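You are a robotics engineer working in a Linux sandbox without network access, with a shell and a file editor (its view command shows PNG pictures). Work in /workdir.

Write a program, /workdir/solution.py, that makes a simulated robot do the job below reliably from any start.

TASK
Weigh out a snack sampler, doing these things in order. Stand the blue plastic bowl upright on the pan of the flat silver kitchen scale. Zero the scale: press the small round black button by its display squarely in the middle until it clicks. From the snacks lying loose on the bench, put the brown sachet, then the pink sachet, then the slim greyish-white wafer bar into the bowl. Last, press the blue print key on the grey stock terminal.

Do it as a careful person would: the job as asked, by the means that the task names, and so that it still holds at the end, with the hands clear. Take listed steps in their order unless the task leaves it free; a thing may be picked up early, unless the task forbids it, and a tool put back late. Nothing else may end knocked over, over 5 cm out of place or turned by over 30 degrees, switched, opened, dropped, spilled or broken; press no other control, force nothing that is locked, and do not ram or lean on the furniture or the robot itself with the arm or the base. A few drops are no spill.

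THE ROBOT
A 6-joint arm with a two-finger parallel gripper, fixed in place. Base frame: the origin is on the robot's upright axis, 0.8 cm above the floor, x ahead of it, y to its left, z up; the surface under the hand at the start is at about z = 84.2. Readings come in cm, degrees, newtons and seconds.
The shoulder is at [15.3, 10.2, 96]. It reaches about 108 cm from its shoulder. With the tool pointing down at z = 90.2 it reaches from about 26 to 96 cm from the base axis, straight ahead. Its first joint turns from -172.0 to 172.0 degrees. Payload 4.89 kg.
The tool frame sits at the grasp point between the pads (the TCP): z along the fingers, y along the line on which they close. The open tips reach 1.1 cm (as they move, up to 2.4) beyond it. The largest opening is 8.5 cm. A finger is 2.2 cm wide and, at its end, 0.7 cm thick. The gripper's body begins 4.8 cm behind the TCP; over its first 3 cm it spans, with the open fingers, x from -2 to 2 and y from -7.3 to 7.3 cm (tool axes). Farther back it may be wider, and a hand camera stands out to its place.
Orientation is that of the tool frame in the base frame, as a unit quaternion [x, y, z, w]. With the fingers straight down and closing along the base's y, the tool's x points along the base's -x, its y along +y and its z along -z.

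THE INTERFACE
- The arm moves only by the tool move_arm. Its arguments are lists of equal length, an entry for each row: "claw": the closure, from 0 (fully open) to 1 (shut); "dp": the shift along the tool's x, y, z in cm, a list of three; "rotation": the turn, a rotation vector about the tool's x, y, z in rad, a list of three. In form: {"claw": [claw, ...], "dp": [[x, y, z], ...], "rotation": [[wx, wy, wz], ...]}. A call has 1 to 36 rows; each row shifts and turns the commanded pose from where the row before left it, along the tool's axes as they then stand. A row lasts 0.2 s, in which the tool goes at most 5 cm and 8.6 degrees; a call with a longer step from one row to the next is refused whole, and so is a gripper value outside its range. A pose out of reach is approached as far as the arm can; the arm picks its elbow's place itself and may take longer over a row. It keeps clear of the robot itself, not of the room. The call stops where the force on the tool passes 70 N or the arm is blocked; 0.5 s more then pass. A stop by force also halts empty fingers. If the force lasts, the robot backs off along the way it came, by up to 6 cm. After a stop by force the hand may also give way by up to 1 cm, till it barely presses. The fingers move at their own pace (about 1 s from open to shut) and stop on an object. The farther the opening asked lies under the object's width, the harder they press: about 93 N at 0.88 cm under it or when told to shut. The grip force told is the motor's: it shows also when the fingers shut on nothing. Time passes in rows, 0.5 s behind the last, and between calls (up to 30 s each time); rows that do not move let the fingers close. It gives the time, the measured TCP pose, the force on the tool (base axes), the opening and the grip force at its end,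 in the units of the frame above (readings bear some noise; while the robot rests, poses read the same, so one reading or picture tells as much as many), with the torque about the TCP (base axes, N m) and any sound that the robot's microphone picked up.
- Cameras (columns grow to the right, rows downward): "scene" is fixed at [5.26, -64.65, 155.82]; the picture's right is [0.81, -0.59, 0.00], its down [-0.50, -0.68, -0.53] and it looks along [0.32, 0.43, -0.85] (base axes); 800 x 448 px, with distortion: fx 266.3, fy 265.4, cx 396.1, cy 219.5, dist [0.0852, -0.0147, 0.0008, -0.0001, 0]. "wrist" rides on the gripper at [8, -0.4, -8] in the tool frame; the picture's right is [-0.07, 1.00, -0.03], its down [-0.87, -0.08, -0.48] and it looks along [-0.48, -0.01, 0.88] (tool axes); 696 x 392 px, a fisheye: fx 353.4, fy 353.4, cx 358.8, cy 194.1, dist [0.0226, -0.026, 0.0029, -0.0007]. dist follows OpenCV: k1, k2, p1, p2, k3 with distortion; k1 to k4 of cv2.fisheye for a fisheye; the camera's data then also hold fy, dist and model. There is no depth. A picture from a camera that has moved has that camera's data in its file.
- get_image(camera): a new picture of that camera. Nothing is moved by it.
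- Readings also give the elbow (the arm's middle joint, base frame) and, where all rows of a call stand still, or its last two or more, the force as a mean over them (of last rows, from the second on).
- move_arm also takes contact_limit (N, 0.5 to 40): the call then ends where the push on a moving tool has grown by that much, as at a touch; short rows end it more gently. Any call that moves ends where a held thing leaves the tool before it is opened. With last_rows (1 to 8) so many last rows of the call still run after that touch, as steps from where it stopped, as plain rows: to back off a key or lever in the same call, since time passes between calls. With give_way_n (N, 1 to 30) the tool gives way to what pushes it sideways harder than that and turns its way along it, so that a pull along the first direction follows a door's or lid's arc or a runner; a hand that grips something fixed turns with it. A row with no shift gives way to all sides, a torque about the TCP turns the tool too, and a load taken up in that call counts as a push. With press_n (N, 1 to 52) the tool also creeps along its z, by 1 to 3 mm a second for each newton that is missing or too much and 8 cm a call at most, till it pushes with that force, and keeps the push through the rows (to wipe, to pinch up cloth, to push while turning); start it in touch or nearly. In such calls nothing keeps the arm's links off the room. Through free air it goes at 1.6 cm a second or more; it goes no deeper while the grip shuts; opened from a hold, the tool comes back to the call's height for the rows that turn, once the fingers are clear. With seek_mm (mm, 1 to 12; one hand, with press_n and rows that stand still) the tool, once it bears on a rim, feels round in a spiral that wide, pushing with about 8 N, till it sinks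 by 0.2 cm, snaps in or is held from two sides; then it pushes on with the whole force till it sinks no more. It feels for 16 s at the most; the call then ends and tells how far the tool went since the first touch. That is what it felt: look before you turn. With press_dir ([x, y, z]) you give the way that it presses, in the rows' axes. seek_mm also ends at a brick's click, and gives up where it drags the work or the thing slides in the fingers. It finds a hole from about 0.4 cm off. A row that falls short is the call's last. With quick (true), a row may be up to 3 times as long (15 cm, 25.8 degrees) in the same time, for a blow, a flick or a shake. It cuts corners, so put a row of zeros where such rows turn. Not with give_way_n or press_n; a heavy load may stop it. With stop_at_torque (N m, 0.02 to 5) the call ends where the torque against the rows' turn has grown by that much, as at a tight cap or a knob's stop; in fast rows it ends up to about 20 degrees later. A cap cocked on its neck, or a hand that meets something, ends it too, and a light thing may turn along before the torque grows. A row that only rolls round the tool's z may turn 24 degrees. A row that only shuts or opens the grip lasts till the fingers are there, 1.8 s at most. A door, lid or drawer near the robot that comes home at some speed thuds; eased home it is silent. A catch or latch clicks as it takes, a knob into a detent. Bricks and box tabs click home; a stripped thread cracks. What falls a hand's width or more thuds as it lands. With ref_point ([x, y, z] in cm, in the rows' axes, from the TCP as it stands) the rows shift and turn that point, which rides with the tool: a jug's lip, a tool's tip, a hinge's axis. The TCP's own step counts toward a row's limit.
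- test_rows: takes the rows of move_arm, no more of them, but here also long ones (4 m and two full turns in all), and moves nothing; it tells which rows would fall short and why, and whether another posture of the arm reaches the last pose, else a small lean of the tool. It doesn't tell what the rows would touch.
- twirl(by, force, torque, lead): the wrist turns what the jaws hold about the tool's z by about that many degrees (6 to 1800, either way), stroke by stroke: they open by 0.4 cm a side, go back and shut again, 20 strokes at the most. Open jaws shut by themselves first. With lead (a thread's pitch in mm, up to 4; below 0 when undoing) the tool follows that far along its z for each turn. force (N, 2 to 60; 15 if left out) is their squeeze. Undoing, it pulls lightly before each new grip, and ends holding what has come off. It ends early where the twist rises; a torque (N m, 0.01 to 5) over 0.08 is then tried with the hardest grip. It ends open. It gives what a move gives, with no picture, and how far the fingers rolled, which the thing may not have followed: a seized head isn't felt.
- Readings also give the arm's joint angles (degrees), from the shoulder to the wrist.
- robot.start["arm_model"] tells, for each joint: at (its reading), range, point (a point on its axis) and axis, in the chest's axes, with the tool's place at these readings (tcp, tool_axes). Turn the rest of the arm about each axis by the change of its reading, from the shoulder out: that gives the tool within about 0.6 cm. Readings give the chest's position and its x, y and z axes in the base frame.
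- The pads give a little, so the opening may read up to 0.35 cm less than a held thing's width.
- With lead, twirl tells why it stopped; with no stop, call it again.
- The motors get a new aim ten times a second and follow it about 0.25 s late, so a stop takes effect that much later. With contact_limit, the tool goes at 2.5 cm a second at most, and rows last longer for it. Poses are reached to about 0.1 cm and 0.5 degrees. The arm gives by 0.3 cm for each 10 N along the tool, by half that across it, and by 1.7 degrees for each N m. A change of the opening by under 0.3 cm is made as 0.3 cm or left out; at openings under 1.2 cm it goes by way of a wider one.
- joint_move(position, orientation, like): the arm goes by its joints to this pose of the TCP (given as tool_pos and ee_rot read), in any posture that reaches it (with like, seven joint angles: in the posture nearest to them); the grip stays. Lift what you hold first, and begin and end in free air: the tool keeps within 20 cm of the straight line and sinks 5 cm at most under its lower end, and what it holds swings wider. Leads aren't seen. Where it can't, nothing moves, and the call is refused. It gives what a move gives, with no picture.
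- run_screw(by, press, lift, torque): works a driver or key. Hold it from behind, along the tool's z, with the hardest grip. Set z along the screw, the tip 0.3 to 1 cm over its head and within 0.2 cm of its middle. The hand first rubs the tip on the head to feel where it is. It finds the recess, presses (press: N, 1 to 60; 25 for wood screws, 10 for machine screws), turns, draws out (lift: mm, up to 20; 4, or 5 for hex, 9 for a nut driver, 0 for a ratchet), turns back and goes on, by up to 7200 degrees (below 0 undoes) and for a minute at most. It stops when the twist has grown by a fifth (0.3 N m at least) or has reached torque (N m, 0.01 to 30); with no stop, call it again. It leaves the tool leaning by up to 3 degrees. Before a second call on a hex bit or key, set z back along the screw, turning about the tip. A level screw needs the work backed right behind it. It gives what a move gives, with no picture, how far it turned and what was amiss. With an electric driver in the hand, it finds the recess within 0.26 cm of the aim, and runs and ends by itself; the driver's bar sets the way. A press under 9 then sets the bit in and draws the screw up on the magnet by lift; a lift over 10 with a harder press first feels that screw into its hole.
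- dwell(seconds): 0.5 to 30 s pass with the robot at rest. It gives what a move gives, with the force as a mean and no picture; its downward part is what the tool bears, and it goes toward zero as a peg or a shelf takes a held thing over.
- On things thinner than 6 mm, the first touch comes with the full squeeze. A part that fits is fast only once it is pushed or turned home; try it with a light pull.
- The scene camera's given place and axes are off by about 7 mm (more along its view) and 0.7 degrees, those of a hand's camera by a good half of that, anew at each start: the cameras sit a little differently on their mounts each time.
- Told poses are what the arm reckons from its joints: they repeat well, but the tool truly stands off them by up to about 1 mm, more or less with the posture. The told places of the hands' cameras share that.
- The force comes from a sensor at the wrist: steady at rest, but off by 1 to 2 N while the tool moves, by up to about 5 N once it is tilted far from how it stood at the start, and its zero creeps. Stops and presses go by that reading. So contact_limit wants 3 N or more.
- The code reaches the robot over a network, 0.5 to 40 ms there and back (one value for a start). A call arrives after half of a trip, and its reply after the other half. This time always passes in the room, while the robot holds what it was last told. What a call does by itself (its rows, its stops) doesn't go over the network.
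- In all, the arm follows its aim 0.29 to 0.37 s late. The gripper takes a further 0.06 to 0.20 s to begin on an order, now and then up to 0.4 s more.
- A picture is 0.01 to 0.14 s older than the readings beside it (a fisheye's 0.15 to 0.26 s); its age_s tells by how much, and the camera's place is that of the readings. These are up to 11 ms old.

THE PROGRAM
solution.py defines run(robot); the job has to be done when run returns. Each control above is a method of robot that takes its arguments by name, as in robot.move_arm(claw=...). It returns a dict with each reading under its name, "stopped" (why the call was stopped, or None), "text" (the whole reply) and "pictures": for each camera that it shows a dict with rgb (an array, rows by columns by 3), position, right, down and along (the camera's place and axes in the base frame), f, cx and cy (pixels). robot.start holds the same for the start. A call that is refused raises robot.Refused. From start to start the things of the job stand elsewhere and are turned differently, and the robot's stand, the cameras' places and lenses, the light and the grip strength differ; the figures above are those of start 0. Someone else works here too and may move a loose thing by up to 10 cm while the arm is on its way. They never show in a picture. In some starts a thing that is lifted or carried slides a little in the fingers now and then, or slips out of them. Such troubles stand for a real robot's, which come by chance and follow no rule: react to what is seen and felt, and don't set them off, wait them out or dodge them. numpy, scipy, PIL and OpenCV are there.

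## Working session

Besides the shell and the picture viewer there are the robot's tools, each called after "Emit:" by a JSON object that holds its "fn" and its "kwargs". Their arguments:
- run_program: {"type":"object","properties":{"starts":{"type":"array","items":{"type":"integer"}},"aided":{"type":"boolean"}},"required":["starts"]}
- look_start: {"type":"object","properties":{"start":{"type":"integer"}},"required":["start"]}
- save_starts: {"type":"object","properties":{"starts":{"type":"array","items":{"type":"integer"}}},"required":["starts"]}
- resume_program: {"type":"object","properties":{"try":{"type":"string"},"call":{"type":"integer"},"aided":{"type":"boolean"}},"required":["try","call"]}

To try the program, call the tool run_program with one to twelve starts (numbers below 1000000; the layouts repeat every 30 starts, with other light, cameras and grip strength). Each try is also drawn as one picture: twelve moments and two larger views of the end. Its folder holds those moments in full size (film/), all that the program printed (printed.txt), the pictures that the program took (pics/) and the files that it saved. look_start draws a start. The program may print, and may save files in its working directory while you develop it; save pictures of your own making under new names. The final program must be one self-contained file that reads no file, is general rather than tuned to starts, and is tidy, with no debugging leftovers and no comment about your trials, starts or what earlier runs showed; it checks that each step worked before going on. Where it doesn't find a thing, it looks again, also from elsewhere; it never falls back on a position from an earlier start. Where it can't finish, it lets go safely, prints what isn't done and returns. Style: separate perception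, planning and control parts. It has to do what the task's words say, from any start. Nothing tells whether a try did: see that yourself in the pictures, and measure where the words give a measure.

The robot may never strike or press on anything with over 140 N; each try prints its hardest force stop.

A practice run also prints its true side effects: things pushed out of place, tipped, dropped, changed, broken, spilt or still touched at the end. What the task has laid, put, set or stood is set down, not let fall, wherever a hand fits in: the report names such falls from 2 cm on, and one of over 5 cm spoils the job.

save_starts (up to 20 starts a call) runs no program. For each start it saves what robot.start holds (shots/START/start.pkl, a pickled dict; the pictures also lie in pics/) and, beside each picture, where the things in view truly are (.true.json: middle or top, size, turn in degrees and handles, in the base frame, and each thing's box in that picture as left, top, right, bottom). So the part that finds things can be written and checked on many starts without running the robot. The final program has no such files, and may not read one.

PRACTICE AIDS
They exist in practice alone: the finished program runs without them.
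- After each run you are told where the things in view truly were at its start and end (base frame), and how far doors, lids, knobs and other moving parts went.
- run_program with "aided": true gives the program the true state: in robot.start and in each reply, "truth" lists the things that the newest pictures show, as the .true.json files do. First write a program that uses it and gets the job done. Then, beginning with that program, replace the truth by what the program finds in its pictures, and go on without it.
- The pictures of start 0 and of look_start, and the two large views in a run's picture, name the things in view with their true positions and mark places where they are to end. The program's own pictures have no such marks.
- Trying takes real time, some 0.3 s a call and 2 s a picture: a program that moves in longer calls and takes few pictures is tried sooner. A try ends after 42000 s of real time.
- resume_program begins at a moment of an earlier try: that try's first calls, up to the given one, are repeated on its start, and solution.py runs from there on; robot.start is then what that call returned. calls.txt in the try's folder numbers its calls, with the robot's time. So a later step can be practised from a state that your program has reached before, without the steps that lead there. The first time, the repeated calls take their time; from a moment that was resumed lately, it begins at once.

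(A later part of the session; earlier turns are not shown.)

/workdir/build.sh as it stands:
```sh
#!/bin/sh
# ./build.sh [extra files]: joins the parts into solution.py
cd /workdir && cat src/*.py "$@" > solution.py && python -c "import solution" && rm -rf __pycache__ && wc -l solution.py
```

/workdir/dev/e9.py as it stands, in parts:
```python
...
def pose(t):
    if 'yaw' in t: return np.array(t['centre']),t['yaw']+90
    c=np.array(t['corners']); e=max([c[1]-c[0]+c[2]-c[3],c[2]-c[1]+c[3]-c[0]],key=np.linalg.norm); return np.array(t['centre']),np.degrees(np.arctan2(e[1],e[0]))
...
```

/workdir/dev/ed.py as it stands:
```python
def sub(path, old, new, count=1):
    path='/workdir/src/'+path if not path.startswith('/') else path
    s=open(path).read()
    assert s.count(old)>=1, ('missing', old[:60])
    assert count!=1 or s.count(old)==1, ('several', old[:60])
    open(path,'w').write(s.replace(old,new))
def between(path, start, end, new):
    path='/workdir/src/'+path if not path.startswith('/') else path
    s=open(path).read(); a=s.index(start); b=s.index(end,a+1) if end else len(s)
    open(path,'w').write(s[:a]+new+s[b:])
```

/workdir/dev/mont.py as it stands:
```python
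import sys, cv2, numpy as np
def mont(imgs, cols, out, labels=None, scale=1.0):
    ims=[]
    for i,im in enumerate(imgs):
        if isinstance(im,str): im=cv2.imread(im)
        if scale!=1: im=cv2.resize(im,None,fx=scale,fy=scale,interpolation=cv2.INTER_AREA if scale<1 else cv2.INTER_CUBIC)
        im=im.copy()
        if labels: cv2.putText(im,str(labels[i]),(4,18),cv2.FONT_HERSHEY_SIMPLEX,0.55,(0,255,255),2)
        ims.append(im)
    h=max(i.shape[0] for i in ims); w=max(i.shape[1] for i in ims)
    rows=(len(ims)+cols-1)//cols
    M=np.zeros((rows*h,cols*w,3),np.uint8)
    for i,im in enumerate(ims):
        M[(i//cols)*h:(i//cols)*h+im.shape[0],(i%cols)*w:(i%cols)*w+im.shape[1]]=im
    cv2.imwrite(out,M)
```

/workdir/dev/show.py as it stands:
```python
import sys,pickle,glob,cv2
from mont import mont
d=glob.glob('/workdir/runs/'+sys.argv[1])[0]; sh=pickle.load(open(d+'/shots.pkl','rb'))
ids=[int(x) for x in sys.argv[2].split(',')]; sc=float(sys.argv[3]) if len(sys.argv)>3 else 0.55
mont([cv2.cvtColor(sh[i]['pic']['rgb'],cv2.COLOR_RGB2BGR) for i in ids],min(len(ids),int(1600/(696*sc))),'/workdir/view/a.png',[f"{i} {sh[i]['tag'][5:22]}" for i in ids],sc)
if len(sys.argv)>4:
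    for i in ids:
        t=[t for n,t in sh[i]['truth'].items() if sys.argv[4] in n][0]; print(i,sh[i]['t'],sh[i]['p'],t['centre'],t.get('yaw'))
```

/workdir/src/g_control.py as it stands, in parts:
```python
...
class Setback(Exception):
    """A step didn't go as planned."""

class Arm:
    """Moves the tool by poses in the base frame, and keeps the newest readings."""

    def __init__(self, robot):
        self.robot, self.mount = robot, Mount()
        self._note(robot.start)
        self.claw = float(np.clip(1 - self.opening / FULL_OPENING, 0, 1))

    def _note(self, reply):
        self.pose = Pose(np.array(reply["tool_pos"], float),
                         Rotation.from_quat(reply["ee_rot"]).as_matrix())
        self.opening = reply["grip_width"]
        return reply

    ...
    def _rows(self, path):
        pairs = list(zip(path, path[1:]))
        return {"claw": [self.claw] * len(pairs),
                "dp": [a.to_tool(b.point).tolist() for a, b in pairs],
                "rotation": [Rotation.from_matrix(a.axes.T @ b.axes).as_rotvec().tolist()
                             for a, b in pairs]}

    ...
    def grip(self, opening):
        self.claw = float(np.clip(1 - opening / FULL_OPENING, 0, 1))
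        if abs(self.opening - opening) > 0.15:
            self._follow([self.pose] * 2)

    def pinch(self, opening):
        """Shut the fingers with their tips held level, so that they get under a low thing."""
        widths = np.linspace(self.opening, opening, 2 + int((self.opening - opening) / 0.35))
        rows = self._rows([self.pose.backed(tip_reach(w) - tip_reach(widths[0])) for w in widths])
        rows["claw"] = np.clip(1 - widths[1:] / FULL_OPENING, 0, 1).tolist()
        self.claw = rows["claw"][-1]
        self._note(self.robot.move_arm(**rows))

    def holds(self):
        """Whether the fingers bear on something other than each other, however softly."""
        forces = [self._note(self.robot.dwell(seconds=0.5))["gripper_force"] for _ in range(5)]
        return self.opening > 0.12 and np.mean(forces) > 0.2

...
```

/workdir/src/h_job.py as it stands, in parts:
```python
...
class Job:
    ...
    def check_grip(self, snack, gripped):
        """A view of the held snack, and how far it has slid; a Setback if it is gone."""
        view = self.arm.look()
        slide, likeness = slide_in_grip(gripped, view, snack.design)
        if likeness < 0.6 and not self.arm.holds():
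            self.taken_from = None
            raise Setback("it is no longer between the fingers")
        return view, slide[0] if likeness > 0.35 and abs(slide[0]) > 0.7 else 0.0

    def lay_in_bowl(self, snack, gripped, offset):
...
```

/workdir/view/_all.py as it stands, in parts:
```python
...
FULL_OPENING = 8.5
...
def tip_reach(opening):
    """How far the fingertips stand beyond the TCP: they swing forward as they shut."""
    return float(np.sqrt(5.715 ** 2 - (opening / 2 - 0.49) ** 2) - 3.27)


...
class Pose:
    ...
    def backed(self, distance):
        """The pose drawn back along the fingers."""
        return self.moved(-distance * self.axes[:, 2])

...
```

```bash
cd /workdir/dev && cat > /tmp/ed1.py <<'E'
from ed import *
between('g_control.py','    def pinch','    def holds','''    def pinch(self, opening):
        """Shut the fingers with their tips held level, so that they get under a low thing."""
        for _ in range(3):
            count = 2 + int(abs(self.opening - opening) / 0.35)
            widths = np.linspace(self.opening, opening, count)
            path = [self.pose.backed(tip_reach(width) - tip_reach(widths[0])) for width in widths]
            rows = self._rows(path) | {"claw": [closure(width) for width in widths[1:]]}
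            self.claw = closure(opening)
            if not self._note(self.robot.move_arm(**rows))["stopped"]:
                return

''')
sub('g_control.py','self.claw = float(np.clip(1 - self.opening / FULL_OPENING, 0, 1))','self.claw = closure(self.opening)')
sub('g_control.py','self.claw = float(np.clip(1 - opening / FULL_OPENING, 0, 1))','self.claw = closure(opening)')
sub('g_control.py','''class Arm:
''','''def closure(opening):
    return float(np.clip(1 - opening / FULL_OPENING, 0, 1))


class Arm:
''')
sub('h_job.py','''        if likeness < 0.6 and not self.arm.holds():
            self.taken_from = None
            raise Setback("it is no longer between the fingers")
        return view, slide[0] if likeness > 0.35 and abs(slide[0]) > 0.7 else 0.0
''','''        if likeness > 0.35:
            return view, slide[0] if abs(slide[0]) > 0.7 else 0.0
        if self.arm.holds():
            return view, 0.0
        self.taken_from = None
        raise Setback("it is no longer between the fingers")
''')
E
PYTHONPATH=. python /tmp/ed1.py; python --version; awk '/DROP 1/{f=1} f' ../runs/021_start117/log.txt | grep -v " short " | cut -c1-170 | head -24
```

```text
Python 3.13.15
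 181.9 #26  PRINT DROP 1 at 9.4 before the goal
 183.7 #26  move<carry<lay_in_bowl<put_in_bowl [ 42.61 -37.09  97.96] F [-0.2, -0.4, -0.6] w 4.49 0.0   
 184.7 #27  slide_in_grip brown sachet ([2.7 0.  1.5], 0.016)
 189.9 #27  holds False 0.0
 189.9 #27  PRINT Setback while trying to put the brown sachet into the bowl: it is no longer between the fingers
 192.2 #27  grip<clear_hand [ 42.58 -37.08 100.2 ] F [0.2, -0.5, -1.1] w 8.47 0.0   
 195.1 #28  fit_ring (R[ 42.66 -37.06  91.93] r7.37 t0.0, 1.000)
 195.1 #28  added_areas (0.000, 0.000)
 197.5 #29  scan brown sachet (S3[ 34.58 -42.66  85.21] a150 s0.28 z1.00, S3[ 29.68 -41.61  85.21] a20 s0.13 z1.00)
 197.5 #29  scan brown sachet (S2[ 34.93 -42.66  85.21] a330 s0.14 z1.00, S2[ 33.53 -37.76  85.21] a70 s0.10 z1.00)
 197.5 #29  scan brown sachet (S3[ 33.88 -42.66  87.41] a140 s0.22 z1.00, S3[ 33.18 -37.41  87.41] a250 s0.16 z1.00)
 197.5 #29  scan brown sachet (S3[ 32.83 -36.71  90.71] a250 s0.22 z1.00, S3[ 40.53 -24.81  90.71] a50 s0.15 z1.00)
 200.0 #30  scan brown sachet (S3[ 34.91 -42.41  85.21] a150 s0.34 z1.00, S3[ 29.31 -40.31  85.21] a340 s0.12 z1.00)
 200.0 #30  scan brown sachet (S2[ 35.26 -42.76  85.21] a330 s0.18 z1.00, S2[ 31.76 -37.16  85.21] a100 s0.16 z1.00)
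 200.0 #30  scan brown sachet (S3[ 33.86 -42.76  87.41] a140 s0.24 z1.00, S3[ 28.61 -35.41  87.41] a220 s0.16 z1.00)
 200.0 #30  scan brown sachet (S3[ 28.26 -35.06  90.71] a220 s0.15 z1.00, S3[ 32.81 -37.16  90.71] a250 s0.13 z1.00)
 202.5 #31  scan brown sachet (S3[ 34.9  -42.86  85.21] a140 s0.35 z1.00, S3[ 30.   -41.81  85.21] a20 s0.15 z1.00)
 202.5 #31  scan brown sachet (S2[ 34.9  -42.86  85.21] a310 s0.20 z1.00, S2[ 31.4  -37.26  85.21] a100 s0.16 z1.00)
 202.5 #31  scan brown sachet (S3[ 33.85 -42.51  87.41] a140 s0.31 z1.00, S3[ 40.15 -47.76  87.41] a230 s0.22 z1.00)
 202.5 #31  scan brown sachet (S3[ 27.9  -35.16  90.71] a210 s0.19 z1.00, S3[ 38.4  -46.71  90.71] a220 s0.16 z1.00)
 204.9 #32  scan brown sachet (S3[ 34.53 -42.97  85.21] a130 s0.32 z1.00, S3[ 31.03 -38.07  85.21] a310 s0.23 z1.00)
 204.9 #32  scan brown sachet (S2[ 30.68 -37.37  85.21] a110 s0.16 z1.00, S2[ 34.53 -43.32  85.21] a310 s0.14 z1.00)
 204.9 #32  scan brown sachet (S3[ 34.18 -42.27  87.41] a140 s0.43 z1.00, S3[ 30.68 -37.37  87.41] a280 s0.25 z1.00)
 204.9 #32  scan brown sachet (S3[ 29.98 -37.02  90.71] a290 s0.34 z1.00, S3[ 28.58 -41.92  90.71] a40 s0.13 z1.00)
```

```bash
cd /workdir/dev && python show.py 021_start117 28,29,31,32 0.57 cocoa
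```

```text
28 195.1 [ 42.66 -37.04 103.9 ] [34.7, -42.1, 86.4] None
29 197.5 [ 40.03 -34.81 112.23] [34.7, -42.1, 86.4] None
31 202.5 [ 26.66 -41.34 112.18] [34.7, -42.1, 86.4] None
32 204.9 [ 20.19 -44.67 112.2 ] [34.7, -42.1, 86.4] None
```

View /workdir/view/a.png

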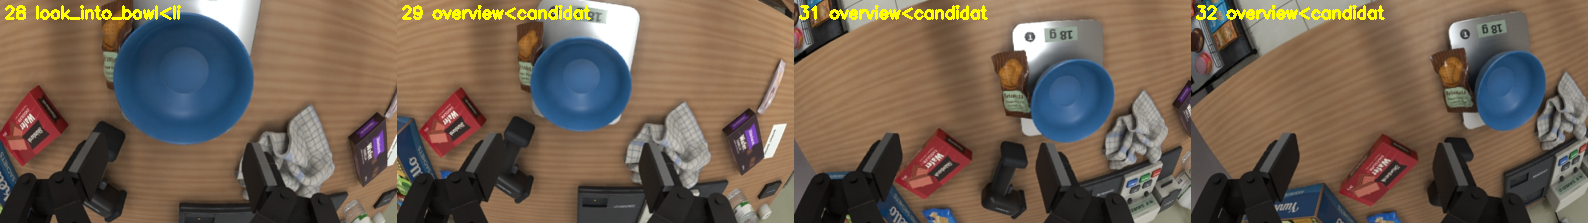

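```bash
cd /workdir && ./build.sh dev/spy.py && du -sh runs && df -h /workdir | tail -1
```

```text
1407 solution.py
2.9G	runs
/dev/vda        252G  4.6G   77G   6% /
```

Emit:
{"fn": "run_program", "kwargs": {"starts": [120,121,122,123,124,125,126,127,129,130,145,146]}}

```text
start 120: the program ran to its end; ended at 274 s after 187 calls; force stops 0; side effects: none; picture: runs/026_start120/film.png
truly, at the start (base frame, cm): plastic bowl middle [48.7, -7.2, 87.2], turned -127.0 degrees; kitchen scale pan top [40.4, -40.9, 86.0], turned -132.0 degrees; kitchen scale tare button middle [28.9, -38.1, 86.1], slid to -0.0 (shut 0.0, open 0.2); cocoa biscuit sachet middle [16.3, -68.9, 85.0], turned 121.0 degrees; sugar cracker sachet middle [66.6, 10.7, 85.0], turned 36.0 degrees; coconut wafer bar middle [60.0, -12.6, 85.1], turned -59.0 degrees; print key middle [78.0, -44.5, 88.5], slid to -0.0 (shut 0.0, open 0.3)
truly, at the end (base frame, cm): plastic bowl middle [40.6, -41.0, 89.0], turned -130.0 degrees; print key middle [78.0, -44.5, 88.5], slid to -0.0 (shut 0.0, open 0.3); save key middle [80.9, -40.8, 88.5], slid to -0.0 (shut 0.0, open 0.3); plus key middle [82.5, -45.2, 88.5], slid to -0.0 (shut 0.0, open 0.3); minus key middle [85.6, -41.3, 88.5], slid to -0.0 (shut 0.0, open 0.3); clear key middle [83.9, -37.0, 88.5], slid to -0.0 (shut 0.0, open 0.3); terminal mode slider middle [86.1, -49.0, 88.9], slid to 0.0 (shut 0.0, open 1.6); stock terminal middle [85.3, -48.1, 89.9], turned -129.0 degrees; terminal power switch middle [90.4, -43.6, 88.9], slid to 1.6 (shut 0.0, open 1.6); checked cloth middle [66.5, -35.9, 86.2], its own corners [[73.3, -44.1, 84.4], [61.7, -45.0, 84.5], [56.9, -27.4, 84.4], [77.9, -36.3, 88.6]],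 36% lying open; printer lid middle [99.8, -38.8, 93.8], turned to -0.0 degrees (shut 0.0, open 105.0); stock terminal plug middle [98.3, -60.4, 101.2], turned -129.0 degrees; vanilla wafer box middle [81.0, -15.6, 85.8], turned -142.0 degrees; scanner trigger middle [46.0, -65.6, 87.5], slid to -0.0 (shut 0.0, open 0.4); spray bottle middle [112.0, -27.3, 97.6], turned 159.0 degrees; barcode scanner middle [44.4, -64.3, 87.5], turned -154.0 degrees
truly, parts that move: kitchen scale tare button slides from 0 (shut) to 2 (open) mm: -0 at the start, -0 to 2 on the way, -0 at the end; print key slides from 0 (shut) to 3 (open) mm: -0 at the start, -0 to 3 on the way, -0 at the end; scanner trigger slides from 0 (shut) to 4 (open) mm: -0 at the start, -0 to -0 on the way, -0 at the end; save key slides from 0 (shut) to 3 (open) mm: -0 at the start, -0 to -0 on the way, -0 at the end; top bench drawer slides from 0 (shut) to 495 (open) mm: 0 at the start, 0 to 0 on the way, 0 at the end; plus key slides from 0 (shut) to 3 (open) mm: -0 at the start, -0 to -0 on the way, -0 at the end; clear key slides from 0 (shut) to 3 (open) mm: -0 at the start, -0 to -0 on the way, -0 at the end; left bench cupboard door turns from 0 (shut) to 108 (open) degrees: 0 at the start, 0 to 0 on the way, 0 at the end
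[274s] All steps are done.

start 121: the program ran to its end; ended at 336 s after 273 calls; force stops 0; side effects: none; picture: runs/026_start121/film.png
truly, at the start (base frame, cm): plastic bowl middle [54.2, -11.3, 87.4], turned -21.0 degrees; kitchen scale pan top [42.4, -37.1, 86.1], turned -137.0 degrees; kitchen scale tare button middle [31.3, -33.1, 86.2], slid to -0.0 (shut 0.0, open 0.2); cocoa biscuit sachet middle [11.7, -63.7, 85.2], turned -125.0 degrees; sugar cracker sachet middle [80.4, 24.8, 85.2], turned -55.0 degrees; coconut wafer bar middle [59.0, 2.4, 85.2], turned -156.0 degrees; print key middle [80.2, -43.5, 88.6], slid to -0.0 (shut 0.0, open 0.3); kitchen scale middle [41.1, -35.7, 85.2], turned -137.0 degrees; chocolate wafer box middle [33.8, -75.5, 85.9], turned -142.0 degrees; scanner trigger middle [48.6, -60.4, 87.6], slid to -0.0 (shut 0.0, open 0.4); barcode scanner middle [46.6, -60.0, 87.6], turned -125.0 degrees; cheese cracker sachet middle [24.1, -88.2, 94.1], turned -134.0 degrees; cheese cracker sachet middle [24.2, -88.2, 92.4], turned -131.0 degrees; cheese cracker sachet middle [24.2, -88.2, 90.7], turned -133.0 degrees
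truly, at the end (base frame, cm): plastic bowl middle [42.5, -37.1, 89.2], turned -24.0 degrees; kitchen scale tare button middle [31.3, -33.1, 86.2], slid to -0.0 (shut 0.0, open 0.2); sugar cracker sachet middle [42.4, -37.3, 89.5]; coconut wafer bar middle [42.5, -37.6, 91.0]; print key middle [80.2, -43.5, 88.6], slid to -0.0 (shut 0.0, open 0.3); save key middle [83.5, -39.9, 88.6], slid to -0.0 (shut 0.0, open 0.3); plus key middle [84.7, -44.5, 88.6], slid to -0.0 (shut 0.0, open 0.3); minus key middle [88.1, -40.8, 88.6], slid to -0.0 (shut 0.0, open 0.3); clear key middle [86.7, -36.4, 88.6], slid to -0.0 (shut 0.0, open 0.3); terminal mode slider middle [88.0, -48.4, 89.1], slid to 0.0 (shut 0.0, open 1.6); stock terminal middle [87.3, -47.5, 90.1], turned -133.0 degrees; checked cloth middle [69.4, -34.1, 86.4], its own corners [[75.6, -42.7, 84.6], [64.0, -42.7, 84.7], [60.4, -24.9, 84.6], [80.8, -35.2, 88.7]], 36% lying open; terminal power switch middle [92.7, -43.4, 89.1], slid to 1.6 (shut 0.0, open 1.6); printer lid middle [102.4, -39.3, 94.0], turned to -0.0 degrees (shut 0.0, open 105.0); stock terminal plug middle [99.4, -60.7, 101.3], turned -133.0 degrees; stock terminal cord middle [94.6, -61.5, 88.0]
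truly, parts that move: kitchen scale tare button slides from 0 (shut) to 2 (open) mm: -0 at the start, -0 to 1.3 on the way, -0 at the end; print key slides from 0 (shut) to 3 (open) mm: -0 at the start, -0 to 3 on the way, -0 at the end; scanner trigger slides from 0 (shut) to 4 (open) mm: -0 at the start, -0 to -0 on the way, -0 at the end; save key slides from 0 (shut) to 3 (open) mm: -0 at the start, -0 to -0 on the way, -0 at the end; clear key slides from 0 (shut) to 3 (open) mm: -0 at the start, -0 to -0 on the way, -0 at the end; plus key slides from 0 (shut) to 3 (open) mm: -0 at the start, -0 to -0 on the way, -0 at the end; foot charging pin slides from 0 (shut) to 3 (open) mm: -0 at the start, -0 to -0 on the way, -0 at the end; minus key slides from 0 (shut) to 3 (open) mm: -0 at the start, -0 to -0 on the way, -0 at the end
[257s] Setback while trying to put the wafer bar into the bowl: it is no longer between the fingers
[336s] All steps are done.

start 122: the program ran to its end; ended at 254 s after 187 calls; force stops 0; side effects: none; picture: runs/026_start122/film.png
truly, at the start (base frame, cm): plastic bowl middle [52.7, -15.7, 88.6], turned 40.0 degrees; kitchen scale pan top [35.6, -38.0, 87.3], turned -138.0 degrees; kitchen scale tare button middle [24.6, -34.0, 87.4], slid to -0.0 (shut 0.0, open 0.2); cocoa biscuit sachet middle [9.5, -51.6, 86.4], turned -7.0 degrees; sugar cracker sachet middle [82.6, 17.0, 86.4], turned -39.0 degrees; coconut wafer bar middle [80.1, -6.0, 86.4], turned 125.0 degrees; print key middle [71.8, -48.8, 89.8], slid to -0.0 (shut 0.0, open 0.3)
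truly, at the end (base frame, cm): plastic bowl middle [35.4, -36.5, 90.4], turned 46.0 degrees; kitchen scale tare button middle [24.6, -34.0, 87.4], slid to -0.0 (shut 0.0, open 0.2); sugar cracker sachet middle [35.4, -36.4, 90.7]; coconut wafer bar middle [35.6, -36.6, 92.3]; print key middle [71.8, -48.8, 89.8], slid to -0.0 (shut 0.0, open 0.3); plus key middle [76.2, -50.2, 89.8], slid to -0.0 (shut 0.0, open 0.3); save key middle [75.4, -45.6, 89.8], slid to -0.0 (shut 0.0, open 0.3); minus key middle [79.9, -46.9, 89.8], slid to -0.0 (shut 0.0, open 0.3); terminal mode slider middle [79.1, -54.5, 90.3], slid to 0.0 (shut 0.0, open 1.6); clear key middle [78.9, -42.4, 89.8], slid to -0.0 (shut 0.0, open 0.3); stock terminal middle [78.5, -53.6, 91.3], turned -138.0 degrees; terminal power switch middle [84.2, -49.9, 90.3], slid to 1.6 (shut 0.0, open 1.6); checked cloth middle [61.9, -38.5, 87.6], its own corners [[67.3, -47.6, 85.8], [55.7, -46.6, 85.9], [53.8, -28.5, 85.8], [73.1, -40.6, 89.9]], 36% lying open; printer lid middle [94.3, -46.7, 95.2], turned to -0.0 degrees (shut 0.0, open 105.0); stock terminal cord middle [84.4, -68.1, 89.2]; barcode scanner middle [41.8, -58.0, 88.8], turned -116.0 degrees
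truly, parts that move: kitchen scale tare button slides from 0 (shut) to 2 (open) mm: -0 at the start, -0 to 1.5 on the way, -0 at the end; print key slides from 0 (shut) to 3 (open) mm: -0 at the start, -0 to 3 on the way, -0 at the end; scanner trigger slides from 0 (shut) to 4 (open) mm: -0 at the start, -0 to -0 on the way, -0 at the end; save key slides from 0 (shut) to 3 (open) mm: -0 at the start, -0 to -0 on the way, -0 at the end; clear key slides from 0 (shut) to 3 (open) mm: -0 at the start, -0 to -0 on the way, -0 at the end; plus key slides from 0 (shut) to 3 (open) mm: -0 at the start, -0 to -0 on the way, -0 at the end; minus key slides from 0 (shut) to 3 (open) mm: -0 at the start, -0 to -0 on the way, -0 at the end; foot charging pin slides from 0 (shut) to 3 (open) mm: -0 at the start, -0 to -0 on the way, -0 at the end
[254s] All steps are done.

start 123: the program ran to its end; ended at 245 s after 188 calls; force stops 0; side effects: none; picture: runs/026_start123/film.png
truly, at the start (base frame, cm): plastic bowl middle [45.2, -17.6, 87.4], turned 96.0 degrees; kitchen scale pan top [37.9, -39.7, 86.1], turned -134.0 degrees; kitchen scale tare button middle [26.6, -36.4, 86.2], slid to -0.0 (shut 0.0, open 0.2); cocoa biscuit sachet middle [7.9, -56.0, 85.1], turned -61.0 degrees; sugar cracker sachet middle [91.3, 14.3, 85.1], turned -53.0 degrees; coconut wafer bar middle [58.5, -3.3, 85.2], turned 60.0 degrees; print key middle [74.9, -47.0, 88.6], slid to -0.0 (shut 0.0, open 0.3); vanilla wafer box middle [80.6, -17.6, 85.9], turned -151.0 degrees; checked cloth middle [64.1, -37.5, 86.3], its own corners [[70.3, -46.1, 84.6], [58.6, -46.1, 84.7], [55.2, -28.2, 84.6], [75.5, -38.7, 88.7]], 36% lying open; kitchen scale middle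 [36.6, -38.5, 85.2], turned -134.0 degrees
truly, at the end (base frame, cm): plastic bowl middle [37.7, -39.8, 89.2], turned 95.0 degrees; kitchen scale tare button middle [26.6, -36.4, 86.2], slid to -0.0 (shut 0.0, open 0.2); cocoa biscuit sachet middle [37.9, -39.8, 88.2]; sugar cracker sachet middle [37.6, -40.0, 89.5]; coconut wafer bar middle [37.8, -39.1, 91.1]; print key middle [74.9, -47.0, 88.6], slid to -0.0 (shut 0.0, open 0.3); plus key middle [79.3, -48.1, 88.6], slid to -0.0 (shut 0.0, open 0.3); save key middle [78.1, -43.5, 88.6], slid to -0.0 (shut 0.0, open 0.3); minus key middle [82.8, -44.4, 88.6], slid to -0.0 (shut 0.0, open 0.3); terminal mode slider middle [82.6, -52.1, 89.0], slid to 0.0 (shut 0.0, open 1.6); clear key middle [81.4, -40.0, 88.6], slid to -0.0 (shut 0.0, open 0.3); stock terminal middle [81.9, -51.2, 90.0], turned -133.0 degrees; terminal power switch middle [87.3, -47.0, 89.0], slid to 1.6 (shut 0.0, open 1.6); checked cloth middle [64.1, -37.5, 86.3], its own corners [[70.3, -46.1, 84.6], [58.6, -46.1, 84.7], [55.2, -28.2, 84.6], [75.5, -38.7, 88.7]], 36% lying open; foot charging pin middle [64.5, -58.9, 86.2], slid to -0.0 (shut 0.0, open 0.3); printer lid middle [97.1, -43.1, 93.9], turned to -0.0 degrees (shut 0.0, open 105.0)
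truly, parts that move: kitchen scale tare button slides from 0 (shut) to 2 (open) mm: -0 at the start, -0 to 1.1 on the way, -0 at the end; print key slides from 0 (shut) to 3 (open) mm: -0 at the start, -0 to 3 on the way, -0 at the end; save key slides from 0 (shut) to 3 (open) mm: -0 at the start, -0 to -0 on the way, -0 at the end; clear key slides from 0 (shut) to 3 (open) mm: -0 at the start, -0 to -0 on the way, -0 at the end; scanner trigger slides from 0 (shut) to 4 (open) mm: -0 at the start, -0 to -0 on the way, -0 at the end; plus key slides from 0 (shut) to 3 (open) mm: -0 at the start, -0 to -0 on the way, -0 at the end; top bench drawer slides from 0 (shut) to 495 (open) mm: 0 at the start, 0 to 0 on the way, 0 at the end; ink pad lid turns from 0 (shut) to 170 (open) degrees: -0 at the start, -0 to -0 on the way, -0 at the end
[245s] All steps are done.

start 124: the program ran to its end; ended at 271 s after 197 calls; force stops 0; side effects: none; picture: runs/026_start124/film.png
truly, at the start (base frame, cm): plastic bowl middle [54.4, -5.9, 87.5], turned -73.0 degrees; kitchen scale pan top [38.6, -37.5, 86.3], turned -137.0 degrees; kitchen scale tare button middle [27.5, -33.7, 86.4], slid to -0.0 (shut 0.0, open 0.2); cocoa biscuit sachet middle [7.9, -59.6, 85.3], turned -113.0 degrees; sugar cracker sachet middle [85.3, 11.1, 85.3], turned 166.0 degrees; coconut wafer bar middle [67.9, 6.9, 85.4], turned -42.0 degrees; print key middle [75.2, -45.5, 88.8], slid to -0.0 (shut 0.0, open 0.3); checked cloth middle [64.9, -35.5, 86.5], its own corners [[70.7, -44.4, 84.8], [59.1, -43.9, 84.8], [56.5, -25.9, 84.8], [76.2, -37.3, 88.9]], 36% lying open; kitchen scale middle [37.4, -36.2, 85.4], turned -137.0 degrees
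truly, at the end (base frame, cm): plastic bowl middle [38.7, -37.6, 89.3], turned -77.0 degrees; sugar cracker sachet middle [38.6, -37.6, 89.7]; coconut wafer bar middle [38.7, -37.6, 91.2]; print key middle [75.2, -45.5, 88.8], slid to -0.0 (shut 0.0, open 0.3); plus key middle [79.7, -46.7, 88.8], slid to -0.0 (shut 0.0, open 0.3); save key middle [78.7, -42.1, 88.8], slid to -0.0 (shut 0.0, open 0.3); minus key middle [83.3, -43.3, 88.8], slid to -0.0 (shut 0.0, open 0.3); terminal mode slider middle [82.7, -50.9, 89.2], slid to 0.0 (shut 0.0, open 1.6); clear key middle [82.1, -38.8, 88.8], slid to -0.0 (shut 0.0, open 0.3); stock terminal middle [82.1, -50.0, 90.2], turned -136.0 degrees; terminal power switch middle [87.7, -46.1, 89.2], slid to 1.6 (shut 0.0, open 1.6); checked cloth middle [64.9, -35.5, 86.5], its own corners [[70.7, -44.4, 84.8], [59.1, -43.9, 84.8], [56.5, -25.9, 84.8], [76.2, -37.3, 88.9]], 36% lying open; printer lid middle [97.6, -42.5, 94.1], turned to -0.0 degrees (shut 0.0, open 105.0); stock terminal plug middle [93.5, -63.8, 101.5], turned -136.0 degrees; stock terminal cord middle [88.6, -64.3, 88.1]; vanilla wafer box middle [81.0, -16.3, 86.1], turned -139.0 degrees
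truly, parts that move: kitchen scale tare button slides from 0 (shut) to 2 (open) mm: -0 at the start, -0 to 2 on the way, -0 at the end; print key slides from 0 (shut) to 3 (open) mm: -0 at the start, -0 to 3 on the way, -0 at the end; scanner trigger slides from 0 (shut) to 4 (open) mm: -0 at the start, -0 to -0 on the way, -0 at the end; save key slides from 0 (shut) to 3 (open) mm: -0 at the start, -0 to -0 on the way, -0 at the end; clear key slides from 0 (shut) to 3 (open) mm: -0 at the start, -0 to -0 on the way, -0 at the end; minus key slides from 0 (shut) to 3 (open) mm: -0 at the start, -0 to -0 on the way, -0 at the end; plus key slides from 0 (shut) to 3 (open) mm: -0 at the start, -0 to -0 on the way, -0 at the end; top bench drawer slides from 0 (shut) to 495 (open) mm: 0 at the start, 0 to 0 on the way, 0 at the end
[105s] Setback while trying to put the brown sachet into the bowl: the brown sachet isn't where it was seen
[271s] All steps are done.

start 125: the program ran to its end; ended at 257 s after 188 calls; force stops 0; side effects: none; picture: runs/026_start125/film.png
truly, at the start (base frame, cm): plastic bowl middle [42.9, -21.4, 87.6], turned -24.0 degrees; kitchen scale pan top [36.3, -42.1, 86.3], turned -132.0 degrees; kitchen scale tare button middle [24.9, -39.3, 86.4], slid to -0.0 (shut 0.0, open 0.2); cocoa biscuit sachet middle [16.0, -49.8, 85.3], turned 69.0 degrees; sugar cracker sachet middle [92.0, 5.4, 85.3], turned 31.0 degrees; coconut wafer bar middle [53.9, -4.0, 85.4], turned 31.0 degrees; print key middle [73.6, -48.5, 88.8], slid to -0.0 (shut 0.0, open 0.3); kitchen scale middle [35.0, -40.9, 85.4], turned -132.0 degrees; checked cloth middle [62.6, -39.2, 86.5], its own corners [[69.0, -47.7, 84.8],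 [57.4, -48.0, 84.9], [53.5, -30.2, 84.8], [74.1, -40.2, 88.9]], 36% lying open; scanner trigger middle [44.1, -65.6, 87.8], slid to -0.0 (shut 0.0, open 0.4)
truly, at the end (base frame, cm): plastic bowl middle [36.0, -41.9, 89.4], turned -26.0 degrees; kitchen scale pan top [36.3, -42.1, 86.3], turned -132.0 degrees; kitchen scale tare button middle [24.9, -39.3, 86.4], slid to -0.0 (shut 0.0, open 0.2); sugar cracker sachet middle [35.8, -42.0, 89.7]; coconut wafer bar middle [36.0, -40.8, 91.3]; print key middle [73.6, -48.5, 88.8], slid to -0.0 (shut 0.0, open 0.3); plus key middle [78.1, -49.4, 88.8], slid to -0.0 (shut 0.0, open 0.3); save key middle [76.8, -44.9, 88.8], slid to -0.0 (shut 0.0, open 0.3); minus key middle [81.5, -45.7, 88.8], slid to -0.0 (shut 0.0, open 0.3); terminal mode slider middle [81.5, -53.3, 89.2], slid to 0.0 (shut 0.0, open 1.6); clear key middle [80.0, -41.3, 88.8], slid to -0.0 (shut 0.0, open 0.3); stock terminal middle [80.8, -52.5, 90.2], turned -132.0 degrees; terminal power switch middle [86.1, -48.2, 89.2], slid to 1.6 (shut 0.0, open 1.6); checked cloth middle [62.6, -39.2, 86.5], its own corners [[69.0, -47.7, 84.8], [57.4, -48.0, 84.9], [53.5, -30.2, 84.8], [74.1, -40.2, 88.9]], 36% lying open; foot charging pin middle [63.5, -60.6, 86.4], slid to -0.0 (shut 0.0, open 0.3); printer lid middle [95.7, -44.0, 94.1], turned to -0.0 degrees (shut 0.0, open 105.0)
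truly, parts that move: kitchen scale tare button slides from 0 (shut) to 2 (open) mm: -0 at the start, -0 to 1.1 on the way, -0 at the end; print key slides from 0 (shut) to 3 (open) mm: -0 at the start, -0 to 2 on the way, -0 at the end; scanner trigger slides from 0 (shut) to 4 (open) mm: -0 at the start, -0 to -0 on the way, -0 at the end; save key slides from 0 (shut) to 3 (open) mm: -0 at the start, -0 to -0 on the way, -0 at the end; clear key slides from 0 (shut) to 3 (open) mm: -0 at the start, -0 to -0 on the way, -0 at the end; plus key slides from 0 (shut) to 3 (open) mm: -0 at the start, -0 to -0 on the way, -0 at the end; minus key slides from 0 (shut) to 3 (open) mm: -0 at the start, -0 to -0 on the way, -0 at the end; top bench drawer slides from 0 (shut) to 495 (open) mm: 0 at the start, 0 to 0 on the way, 0 at the end
[257s] All steps are done.

start 126: the program ran to its end; ended at 237 s after 187 calls; force stops 0; side effects: none; picture: runs/026_start126/film.png
truly, at the start (base frame, cm): plastic bowl middle [46.3, -20.1, 88.5], turned 44.0 degrees; kitchen scale pan top [41.0, -41.3, 87.2], turned -130.0 degrees; kitchen scale tare button middle [29.5, -38.7, 87.3], slid to -0.0 (shut 0.0, open 0.2); cocoa biscuit sachet middle [12.2, -59.4, 86.3], turned 162.0 degrees; sugar cracker sachet middle [79.0, 14.3, 86.3], turned -164.0 degrees; coconut wafer bar middle [65.5, -12.3, 86.3], turned 161.0 degrees; print key middle [78.1, -47.2, 89.7], slid to -0.0 (shut 0.0, open 0.3); kitchen scale middle [39.6, -40.1, 86.3], turned -130.0 degrees; checked cloth middle [67.2, -37.9, 87.5], its own corners [[73.5, -46.4, 85.7], [61.9, -46.5, 85.8], [58.2, -28.7, 85.7], [78.6, -38.9, 89.8]], 36% lying open; scanner trigger middle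 [48.0, -63.8, 88.7], slid to -0.0 (shut 0.0, open 0.4); barcode scanner middle [46.1, -64.4, 88.7], turned -97.0 degrees
truly, at the end (base frame, cm): plastic bowl middle [40.8, -40.3, 90.3], turned 43.0 degrees; kitchen scale pan top [41.0, -41.3, 87.2], turned -130.0 degrees; cocoa biscuit sachet middle [40.7, -40.1, 89.3]; sugar cracker sachet middle [41.0, -40.2, 90.7]; coconut wafer bar middle [40.8, -40.3, 92.3]; print key middle [78.1, -47.2, 89.7], slid to -0.0 (shut 0.0, open 0.3); save key middle [81.3, -43.7, 89.7], slid to -0.0 (shut 0.0, open 0.3); plus key middle [82.6, -48.2, 89.7], slid to -0.0 (shut 0.0, open 0.3); minus key middle [86.0, -44.5, 89.7], slid to -0.0 (shut 0.0, open 0.3); clear key middle [84.6, -40.1, 89.7], slid to -0.0 (shut 0.0, open 0.3); terminal mode slider middle [85.9, -52.2, 90.2], slid to 0.0 (shut 0.0, open 1.6); stock terminal middle [85.2, -51.3, 91.2], turned -132.0 degrees; checked cloth middle [67.2, -37.9, 87.5], its own corners [[73.5, -46.4, 85.7], [61.9, -46.5, 85.8], [58.2, -28.7, 85.7], [78.6, -38.9, 89.8]], 36% lying open; terminal power switch middle [90.6, -47.1, 90.2], slid to 1.6 (shut 0.0, open 1.6); printer lid middle [100.3, -43.0, 95.1], turned to -0.0 degrees (shut 0.0, open 105.0); stock terminal plug middle [97.3, -64.4, 102.4], turned -132.0 degrees
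truly, parts that move: kitchen scale tare button slides from 0 (shut) to 2 (open) mm: -0 at the start, -0 to 1.7 on the way, -0 at the end; print key slides from 0 (shut) to 3 (open) mm: -0 at the start, -0 to 3 on the way, -0 at the end; scanner trigger slides from 0 (shut) to 4 (open) mm: -0 at the start, -0 to -0 on the way, -0 at the end; save key slides from 0 (shut) to 3 (open) mm: -0 at the start, -0 to -0 on the way, -0 at the end; clear key slides from 0 (shut) to 3 (open) mm: -0 at the start, -0 to -0 on the way, -0 at the end; plus key slides from 0 (shut) to 3 (open) mm: -0 at the start, -0 to -0 on the way, -0 at the end; minus key slides from 0 (shut) to 3 (open) mm: -0 at the start, -0 to -0 on the way, -0 at the end; top bench drawer slides from 0 (shut) to 495 (open) mm: 0 at the start, 0 to 0 on the way, 0 at the end
[237s] All steps are done.

start 127: the program ran to its end; ended at 246 s after 187 calls; force stops 0; side effects: none; picture: runs/026_start127/film.png
truly, at the start (base frame, cm): plastic bowl middle [53.6, -24.0, 87.1], turned -91.0 degrees; kitchen scale pan top [37.7, -46.5, 85.8], turned -135.0 degrees; kitchen scale tare button middle [26.5, -42.9, 85.9], slid to -0.0 (shut 0.0, open 0.2); cocoa biscuit sachet middle [16.2, -64.4, 84.9], turned -143.0 degrees; sugar cracker sachet middle [89.5, -0.8, 84.9], turned -132.0 degrees; coconut wafer bar middle [64.5, -2.4, 84.9], turned -26.0 degrees; print key middle [75.1, -55.2, 88.3], slid to -0.0 (shut 0.0, open 0.3)
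truly, at the end (base frame, cm): plastic bowl middle [37.9, -46.2, 88.9], turned -90.0 degrees; kitchen scale tare button middle [26.5, -42.9, 85.9], slid to -0.0 (shut 0.0, open 0.2); sugar cracker sachet middle [37.7, -46.4, 89.3]; coconut wafer bar middle [38.1, -44.0, 91.2]; print key middle [75.1, -55.2, 88.3], slid to -0.0 (shut 0.0, open 0.3); save key middle [78.5, -51.8, 88.3], slid to -0.0 (shut 0.0, open 0.3); plus key middle [79.5, -56.4, 88.3], slid to -0.0 (shut 0.0, open 0.3); minus key middle [83.1, -53.0, 88.3], slid to -0.0 (shut 0.0, open 0.3); clear key middle [82.0, -48.5, 88.3], slid to -0.0 (shut 0.0, open 0.3); terminal mode slider middle [82.6, -60.6, 88.8], slid to 0.0 (shut 0.0, open 1.6); stock terminal middle [82.0, -59.7, 89.8], turned -136.0 degrees; checked cloth middle [64.8, -45.2, 86.1], its own corners [[70.5, -54.1, 84.3], [58.9, -53.5, 84.4], [56.3, -35.5, 84.3], [76.1, -46.9, 88.4]], 36% lying open; terminal power switch middle [87.5, -55.8, 88.8], slid to 1.6 (shut 0.0, open 1.6); printer lid middle [97.5, -52.2, 93.7], turned to -0.0 degrees (shut 0.0, open 105.0); stock terminal plug middle [93.3, -73.5, 101.0], turned -136.0 degrees; vanilla wafer box middle [79.0, -30.0, 85.6], turned -133.0 degrees
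truly, parts that move: kitchen scale tare button slides from 0 (shut) to 2 (open) mm: -0 at the start, -0 to 1.8 on the way, -0 at the end; print key slides from 0 (shut) to 3 (open) mm: -0 at the start, -0 to 3 on the way, -0 at the end; scanner trigger slides from 0 (shut) to 4 (open) mm: -0 at the start, -0 to -0 on the way, -0 at the end; save key slides from 0 (shut) to 3 (open) mm: -0 at the start, -0 to -0 on the way, -0 at the end; clear key slides from 0 (shut) to 3 (open) mm: -0 at the start, -0 to -0 on the way, -0 at the end; plus key slides from 0 (shut) to 3 (open) mm: -0 at the start, -0 to -0 on the way, -0 at the end; minus key slides from 0 (shut) to 3 (open) mm: -0 at the start, -0 to -0 on the way, -0 at the end; ink pad lid turns from 0 (shut) to 170 (open) degrees: -0 at the start, -0 to -0 on the way, -0 at the end
[246s] All steps are done.

start 129: the program ran to its end; ended at 104 s after 98 calls; force stops 0; side effects: none; picture: runs/026_start129/film.png
truly, at the start (base frame, cm): plastic bowl middle [43.6, -21.6, 87.9], turned 152.0 degrees; kitchen scale pan top [38.3, -41.2, 86.7], turned -134.0 degrees; kitchen scale tare button middle [27.0, -38.0, 86.8], slid to -0.0 (shut 0.0, open 0.2); cocoa biscuit sachet middle [10.3, -64.2, 85.7], turned 34.0 degrees; sugar cracker sachet middle [87.2, 11.8, 85.7], turned 82.0 degrees; coconut wafer bar middle [70.7, -9.2, 85.8], turned 151.0 degrees; print key middle [75.6, -49.5, 89.2], slid to -0.0 (shut 0.0, open 0.3); vanilla wafer box middle [82.0, -19.8, 86.5], turned -151.0 degrees; checked cloth middle [65.0, -39.9, 86.9], its own corners [[71.0, -48.6, 85.1], [59.4, -48.4, 85.2], [56.2, -30.5, 85.1], [76.4, -41.2, 89.3]], 36% lying open; lid middle [100.1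, -27.5, 105.9], turned -178.0 degrees; stock card middle [90.7, -10.8, 84.9], turned 140.0 degrees; clear key middle [82.3, -42.6, 89.2], slid to -0.0 (shut 0.0, open 0.3); save key middle [78.9, -46.0, 89.2], slid to -0.0 (shut 0.0, open 0.3); kitchen scale middle [37.0, -40.0, 85.8], turned -134.0 degrees
truly, at the end (base frame, cm): plastic bowl middle [43.6, -21.6, 87.9], turned 152.0 degrees; kitchen scale pan top [38.3, -41.2, 86.7], turned -134.0 degrees; kitchen scale tare button middle [27.0, -38.0, 86.8], slid to -0.0 (shut 0.0, open 0.2); cocoa biscuit sachet middle [10.3, -64.2, 85.7], turned 34.0 degrees; sugar cracker sachet middle [87.2, 11.8, 85.7], turned 82.0 degrees; coconut wafer bar middle [70.7, -9.2, 85.8], turned 151.0 degrees; print key middle [75.6, -49.5, 89.2], slid to -0.0 (shut 0.0, open 0.3); kitchen scale middle [37.0, -40.0, 85.8], turned -134.0 degrees; checked cloth middle [65.0, -39.9, 86.9], its own corners [[71.0, -48.6, 85.1], [59.4, -48.4, 85.2], [56.2, -30.5, 85.1], [76.4, -41.2, 89.3]], 36% lying open; vanilla wafer box middle [82.0, -19.8, 86.5], turned -151.0 degrees; stock card middle [90.7, -10.8, 84.9], turned 140.0 degrees; save key middle [78.9, -46.0, 89.2], slid to -0.0 (shut 0.0, open 0.3); clear key middle [82.3, -42.6, 89.2], slid to -0.0 (shut 0.0, open 0.3)
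truly, parts that move: kitchen scale tare button slides from 0 (shut) to 2 (open) mm: -0 at the start, -0 to -0 on the way, -0 at the end; print key slides from 0 (shut) to 3 (open) mm: -0 at the start, -0 to -0 on the way, -0 at the end; clear key slides from 0 (shut) to 3 (open) mm: -0 at the start, -0 to -0 on the way, -0 at the end; save key slides from 0 (shut) to 3 (open) mm: -0 at the start, -0 to -0 on the way, -0 at the end; minus key slides from 0 (shut) to 3 (open) mm: -0 at the start, -0 to -0 on the way, -0 at the end; plus key slides from 0 (shut) to 3 (open) mm: -0 at the start, -0 to -0 on the way, -0 at the end; scanner trigger slides from 0 (shut) to 4 (open) mm: -0 at the start, -0 to -0 on the way, -0 at the end
[47s] Setback while trying to stand the bowl on the scale: the bowl isn't where it stood
[60s] Setback while trying to stand the bowl on the scale: the bowl isn't where it stood
[74s] Setback while trying to stand the bowl on the scale: the bowl isn't where it stood
[87s] Setback while trying to stand the bowl on the scale: the bowl isn't where it stood
[100s] Setback while trying to stand the bowl on the scale: the bowl isn't where it stood
[104s] Not done: stand the bowl on the scale; zero the scale; put the brown sachet into the bowl; put the pink sachet into the bowl; put the wafer bar into the bowl; press the print key

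start 130: the program ran to its end; ended at 238 s after 187 calls; force stops 0; side effects: none; picture: runs/026_start130/film.png
truly, at the start (base frame, cm): plastic bowl middle [53.2, -16.6, 88.9], turned 66.0 degrees; kitchen scale pan top [39.7, -42.6, 87.7], turned -129.0 degrees; kitchen scale tare button middle [28.1, -40.4, 87.8], slid to -0.0 (shut 0.0, open 0.2); cocoa biscuit sachet middle [8.8, -57.3, 86.7], turned 1.0 degrees; sugar cracker sachet middle [83.9, 18.0, 86.7], turned -99.0 degrees; coconut wafer bar middle [73.3, 4.1, 86.8], turned -125.0 degrees; print key middle [78.1, -49.5, 90.2], slid to -0.0 (shut 0.0, open 0.3)
truly, at the end (base frame, cm): plastic bowl middle [39.1, -42.3, 90.7], turned 71.0 degrees; kitchen scale pan top [39.7, -42.6, 87.7], turned -129.0 degrees; kitchen scale tare button middle [28.1, -40.4, 87.8], slid to -0.0 (shut 0.0, open 0.2); sugar cracker sachet middle [39.0, -42.3, 91.1]; coconut wafer bar middle [39.3, -42.2, 92.7]; print key middle [78.1, -49.5, 90.2], slid to -0.0 (shut 0.0, open 0.3); save key middle [81.3, -45.9, 90.2], slid to -0.0 (shut 0.0, open 0.3); plus key middle [82.6, -50.4, 90.2], slid to -0.0 (shut 0.0, open 0.3); minus key middle [85.9, -46.7, 90.2], slid to -0.0 (shut 0.0, open 0.3); clear key middle [84.5, -42.3, 90.2], slid to -0.0 (shut 0.0, open 0.3); terminal mode slider middle [85.9, -54.4, 90.6], slid to 0.0 (shut 0.0, open 1.6); stock terminal middle [85.2, -53.5, 91.6], turned -132.0 degrees; checked cloth middle [67.1, -40.2, 87.9], its own corners [[73.5, -48.7, 86.1], [61.8, -48.9, 86.2], [58.1, -31.2, 86.1], [78.5, -41.2, 90.3]], 36% lying open; terminal power switch middle [90.5, -49.2, 90.6], slid to 1.6 (shut 0.0, open 1.6); printer lid middle [100.2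, -45.0, 95.5], turned to -0.0 degrees (shut 0.0, open 105.0); stock terminal plug middle [97.5, -66.5, 102.9], turned -132.0 degrees
truly, parts that move: kitchen scale tare button slides from 0 (shut) to 2 (open) mm: -0 at the start, -0 to 1.2 on the way, -0 at the end; print key slides from 0 (shut) to 3 (open) mm: -0 at the start, -0 to 3 on the way, -0 at the end; scanner trigger slides from 0 (shut) to 4 (open) mm: -0 at the start, -0 to -0 on the way, -0 at the end; save key slides from 0 (shut) to 3 (open) mm: -0 at the start, -0 to -0 on the way, -0 at the end; clear key slides from 0 (shut) to 3 (open) mm: -0 at the start, -0 to -0 on the way, -0 at the end; plus key slides from 0 (shut) to 3 (open) mm: -0 at the start, -0 to -0 on the way, -0 at the end; minus key slides from 0 (shut) to 3 (open) mm: -0 at the start, -0 to -0 on the way, -0 at the end; top bench drawer slides from 0 (shut) to 495 (open) mm: 0 at the start, 0 to 0 on the way, 0 at the end
[238s] All steps are done.

start 145: the program ran to its end; ended at 262 s after 200 calls; force stops 0; side effects: none; picture: runs/026_start145/film.png
truly, at the start (base frame, cm): plastic bowl middle [47.6, -11.6, 88.8], turned -61.0 degrees; kitchen scale pan top [41.0, -33.3, 87.6], turned -127.0 degrees; kitchen scale tare button middle [29.4, -31.4, 87.7], slid to -0.0 (shut 0.0, open 0.2); cocoa biscuit sachet middle [23.5, -45.0, 86.6], turned 43.0 degrees; sugar cracker sachet middle [87.0, 15.1, 86.6], turned -30.0 degrees; coconut wafer bar middle [68.2, -1.1, 86.7], turned -148.0 degrees; print key middle [79.4, -38.9, 90.1], slid to -0.0 (shut 0.0, open 0.3); kitchen scale middle [39.6, -32.3, 86.7], turned -127.0 degrees; checked cloth middle [68.1, -30.0, 87.8], its own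 corners [[74.8, -38.3, 86.0], [63.1, -38.9, 86.1], [58.7, -21.3, 86.0], [79.5, -30.6, 90.2]], 36% lying open
truly, at the end (base frame, cm): plastic bowl middle [41.1, -33.1, 90.6], turned -61.0 degrees; kitchen scale pan top [41.0, -33.3, 87.6], turned -127.0 degrees; kitchen scale tare button middle [29.4, -31.4, 87.7], slid to -0.0 (shut 0.0, open 0.2); cocoa biscuit sachet middle [41.1, -33.2, 89.7]; sugar cracker sachet middle [40.9, -33.2, 91.0]; coconut wafer bar middle [41.0, -33.2, 92.6]; print key middle [79.4, -38.9, 90.1], slid to -0.0 (shut 0.0, open 0.3); save key middle [82.5, -35.2, 90.1], slid to -0.0 (shut 0.0, open 0.3); plus key middle [83.9, -39.7, 90.1], slid to -0.0 (shut 0.0, open 0.3); minus key middle [87.1, -35.8, 90.1], slid to -0.0 (shut 0.0, open 0.3); terminal mode slider middle [87.4, -43.5, 90.5], slid to 0.0 (shut 0.0, open 1.6); clear key middle [85.5, -31.5, 90.1], slid to -0.0 (shut 0.0, open 0.3); stock terminal middle [86.7, -42.6, 91.5], turned -130.0 degrees; terminal power switch middle [91.8, -38.2, 90.5], slid to 1.6 (shut 0.0, open 1.6); checked cloth middle [68.1, -30.0, 87.8], its own corners [[74.8, -38.3, 86.0], [63.1, -38.9, 86.1], [58.7, -21.3, 86.0], [79.5, -30.6, 90.2]], 36% lying open; printer lid middle [101.3, -33.6, 95.4], turned to -0.0 degrees (shut 0.0, open 105.0)
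truly, parts that move: kitchen scale tare button slides from 0 (shut) to 2 (open) mm: -0 at the start, -0 to 0.8 on the way, -0 at the end; print key slides from 0 (shut) to 3 (open) mm: -0 at the start, -0 to 3 on the way, -0 at the end; scanner trigger slides from 0 (shut) to 4 (open) mm: -0 at the start, -0 to -0 on the way, -0 at the end; save key slides from 0 (shut) to 3 (open) mm: -0 at the start, -0 to -0 on the way, -0 at the end; clear key slides from 0 (shut) to 3 (open) mm: -0 at the start, -0 to -0 on the way, -0 at the end; foot charging pin slides from 0 (shut) to 3 (open) mm: -0 at the start, -0 to -0 on the way, -0 at the end; plus key slides from 0 (shut) to 3 (open) mm: -0 at the start, -0 to -0 on the way, -0 at the end; ink pad lid turns from 0 (shut) to 170 (open) degrees: -0 at the start, -0 to -0 on the way, -0 at the end
[46s] Setback while trying to stand the bowl on the scale: the bowl isn't where it stood
[262s] All steps are done.

start 146: the program ran to its end; ended at 242 s after 188 calls; force stops 0; side effects: none; picture: runs/026_start146/film.png
truly, at the start (base frame, cm): plastic bowl middle [53.4, -21.8, 88.8], turned 164.0 degrees; kitchen scale pan top [38.1, -46.7, 87.6], turned -134.0 degrees; kitchen scale tare button middle [26.8, -43.5, 87.7], slid to -0.0 (shut 0.0, open 0.2); cocoa biscuit sachet middle [9.2, -56.2, 86.6], turned 39.0 degrees; sugar cracker sachet middle [77.4, -4.1, 86.6], turned -172.0 degrees; coconut wafer bar middle [68.0, -13.3, 86.7], turned 51.0 degrees; print key middle [75.3, -56.3, 90.1], slid to -0.0 (shut 0.0, open 0.3)
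truly, at the end (base frame, cm): plastic bowl middle [38.6, -46.5, 90.6], turned 165.0 degrees; kitchen scale pan top [38.1, -46.7, 87.6], turned -134.0 degrees; kitchen scale tare button middle [26.8, -43.5, 87.7], slid to -0.0 (shut 0.0, open 0.2); sugar cracker sachet middle [38.4, -46.4, 91.0]; coconut wafer bar middle [38.4, -46.6, 92.5]; print key middle [75.3, -56.3, 90.1], slid to -0.0 (shut 0.0, open 0.3); save key middle [78.8, -53.0, 90.1], slid to -0.0 (shut 0.0, open 0.3); plus key middle [79.7, -57.6, 90.1], slid to -0.0 (shut 0.0, open 0.3); minus key middle [83.4, -54.2, 90.1], slid to -0.0 (shut 0.0, open 0.3); clear key middle [82.3, -49.7, 90.1], slid to -0.0 (shut 0.0, open 0.3); terminal mode slider middle [82.7, -61.8, 90.5], slid to 0.0 (shut 0.0, open 1.6); stock terminal middle [82.1, -60.9, 91.5], turned -137.0 degrees; checked cloth middle [65.2, -46.1, 87.8], its own corners [[70.8, -55.1, 86.1], [59.2, -54.3, 86.1], [57.0, -36.3, 86.1], [76.5, -48.1, 90.2]], 36% lying open; printer lid middle [97.8, -53.8, 95.4], turned to -0.0 degrees (shut 0.0, open 105.0); stock terminal plug middle [93.1, -74.9, 102.8], turned -137.0 degrees; stock terminal cord middle [88.2, -75.3, 89.4]
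truly, parts that move: kitchen scale tare button slides from 0 (shut) to 2 (open) mm: -0 at the start, -0 to 1.9 on the way, -0 at the end; print key slides from 0 (shut) to 3 (open) mm: -0 at the start, -0 to 3 on the way, -0 at the end; scanner trigger slides from 0 (shut) to 4 (open) mm: -0 at the start, -0 to -0 on the way, -0 at the end; save key slides from 0 (shut) to 3 (open) mm: -0 at the start, -0 to -0 on the way, -0 at the end; clear key slides from 0 (shut) to 3 (open) mm: -0 at the start, -0 to -0 on the way, -0 at the end; plus key slides from 0 (shut) to 3 (open) mm: -0 at the start, -0 to -0 on the way, -0 at the end; minus key slides from 0 (shut) to 3 (open) mm: -0 at the start, -0 to -0 on the way, -0 at the end; top bench drawer slides from 0 (shut) to 495 (open) mm: 0 at the start, 0 to 0 on the way, 0 at the end
[242s] All steps are done.
```

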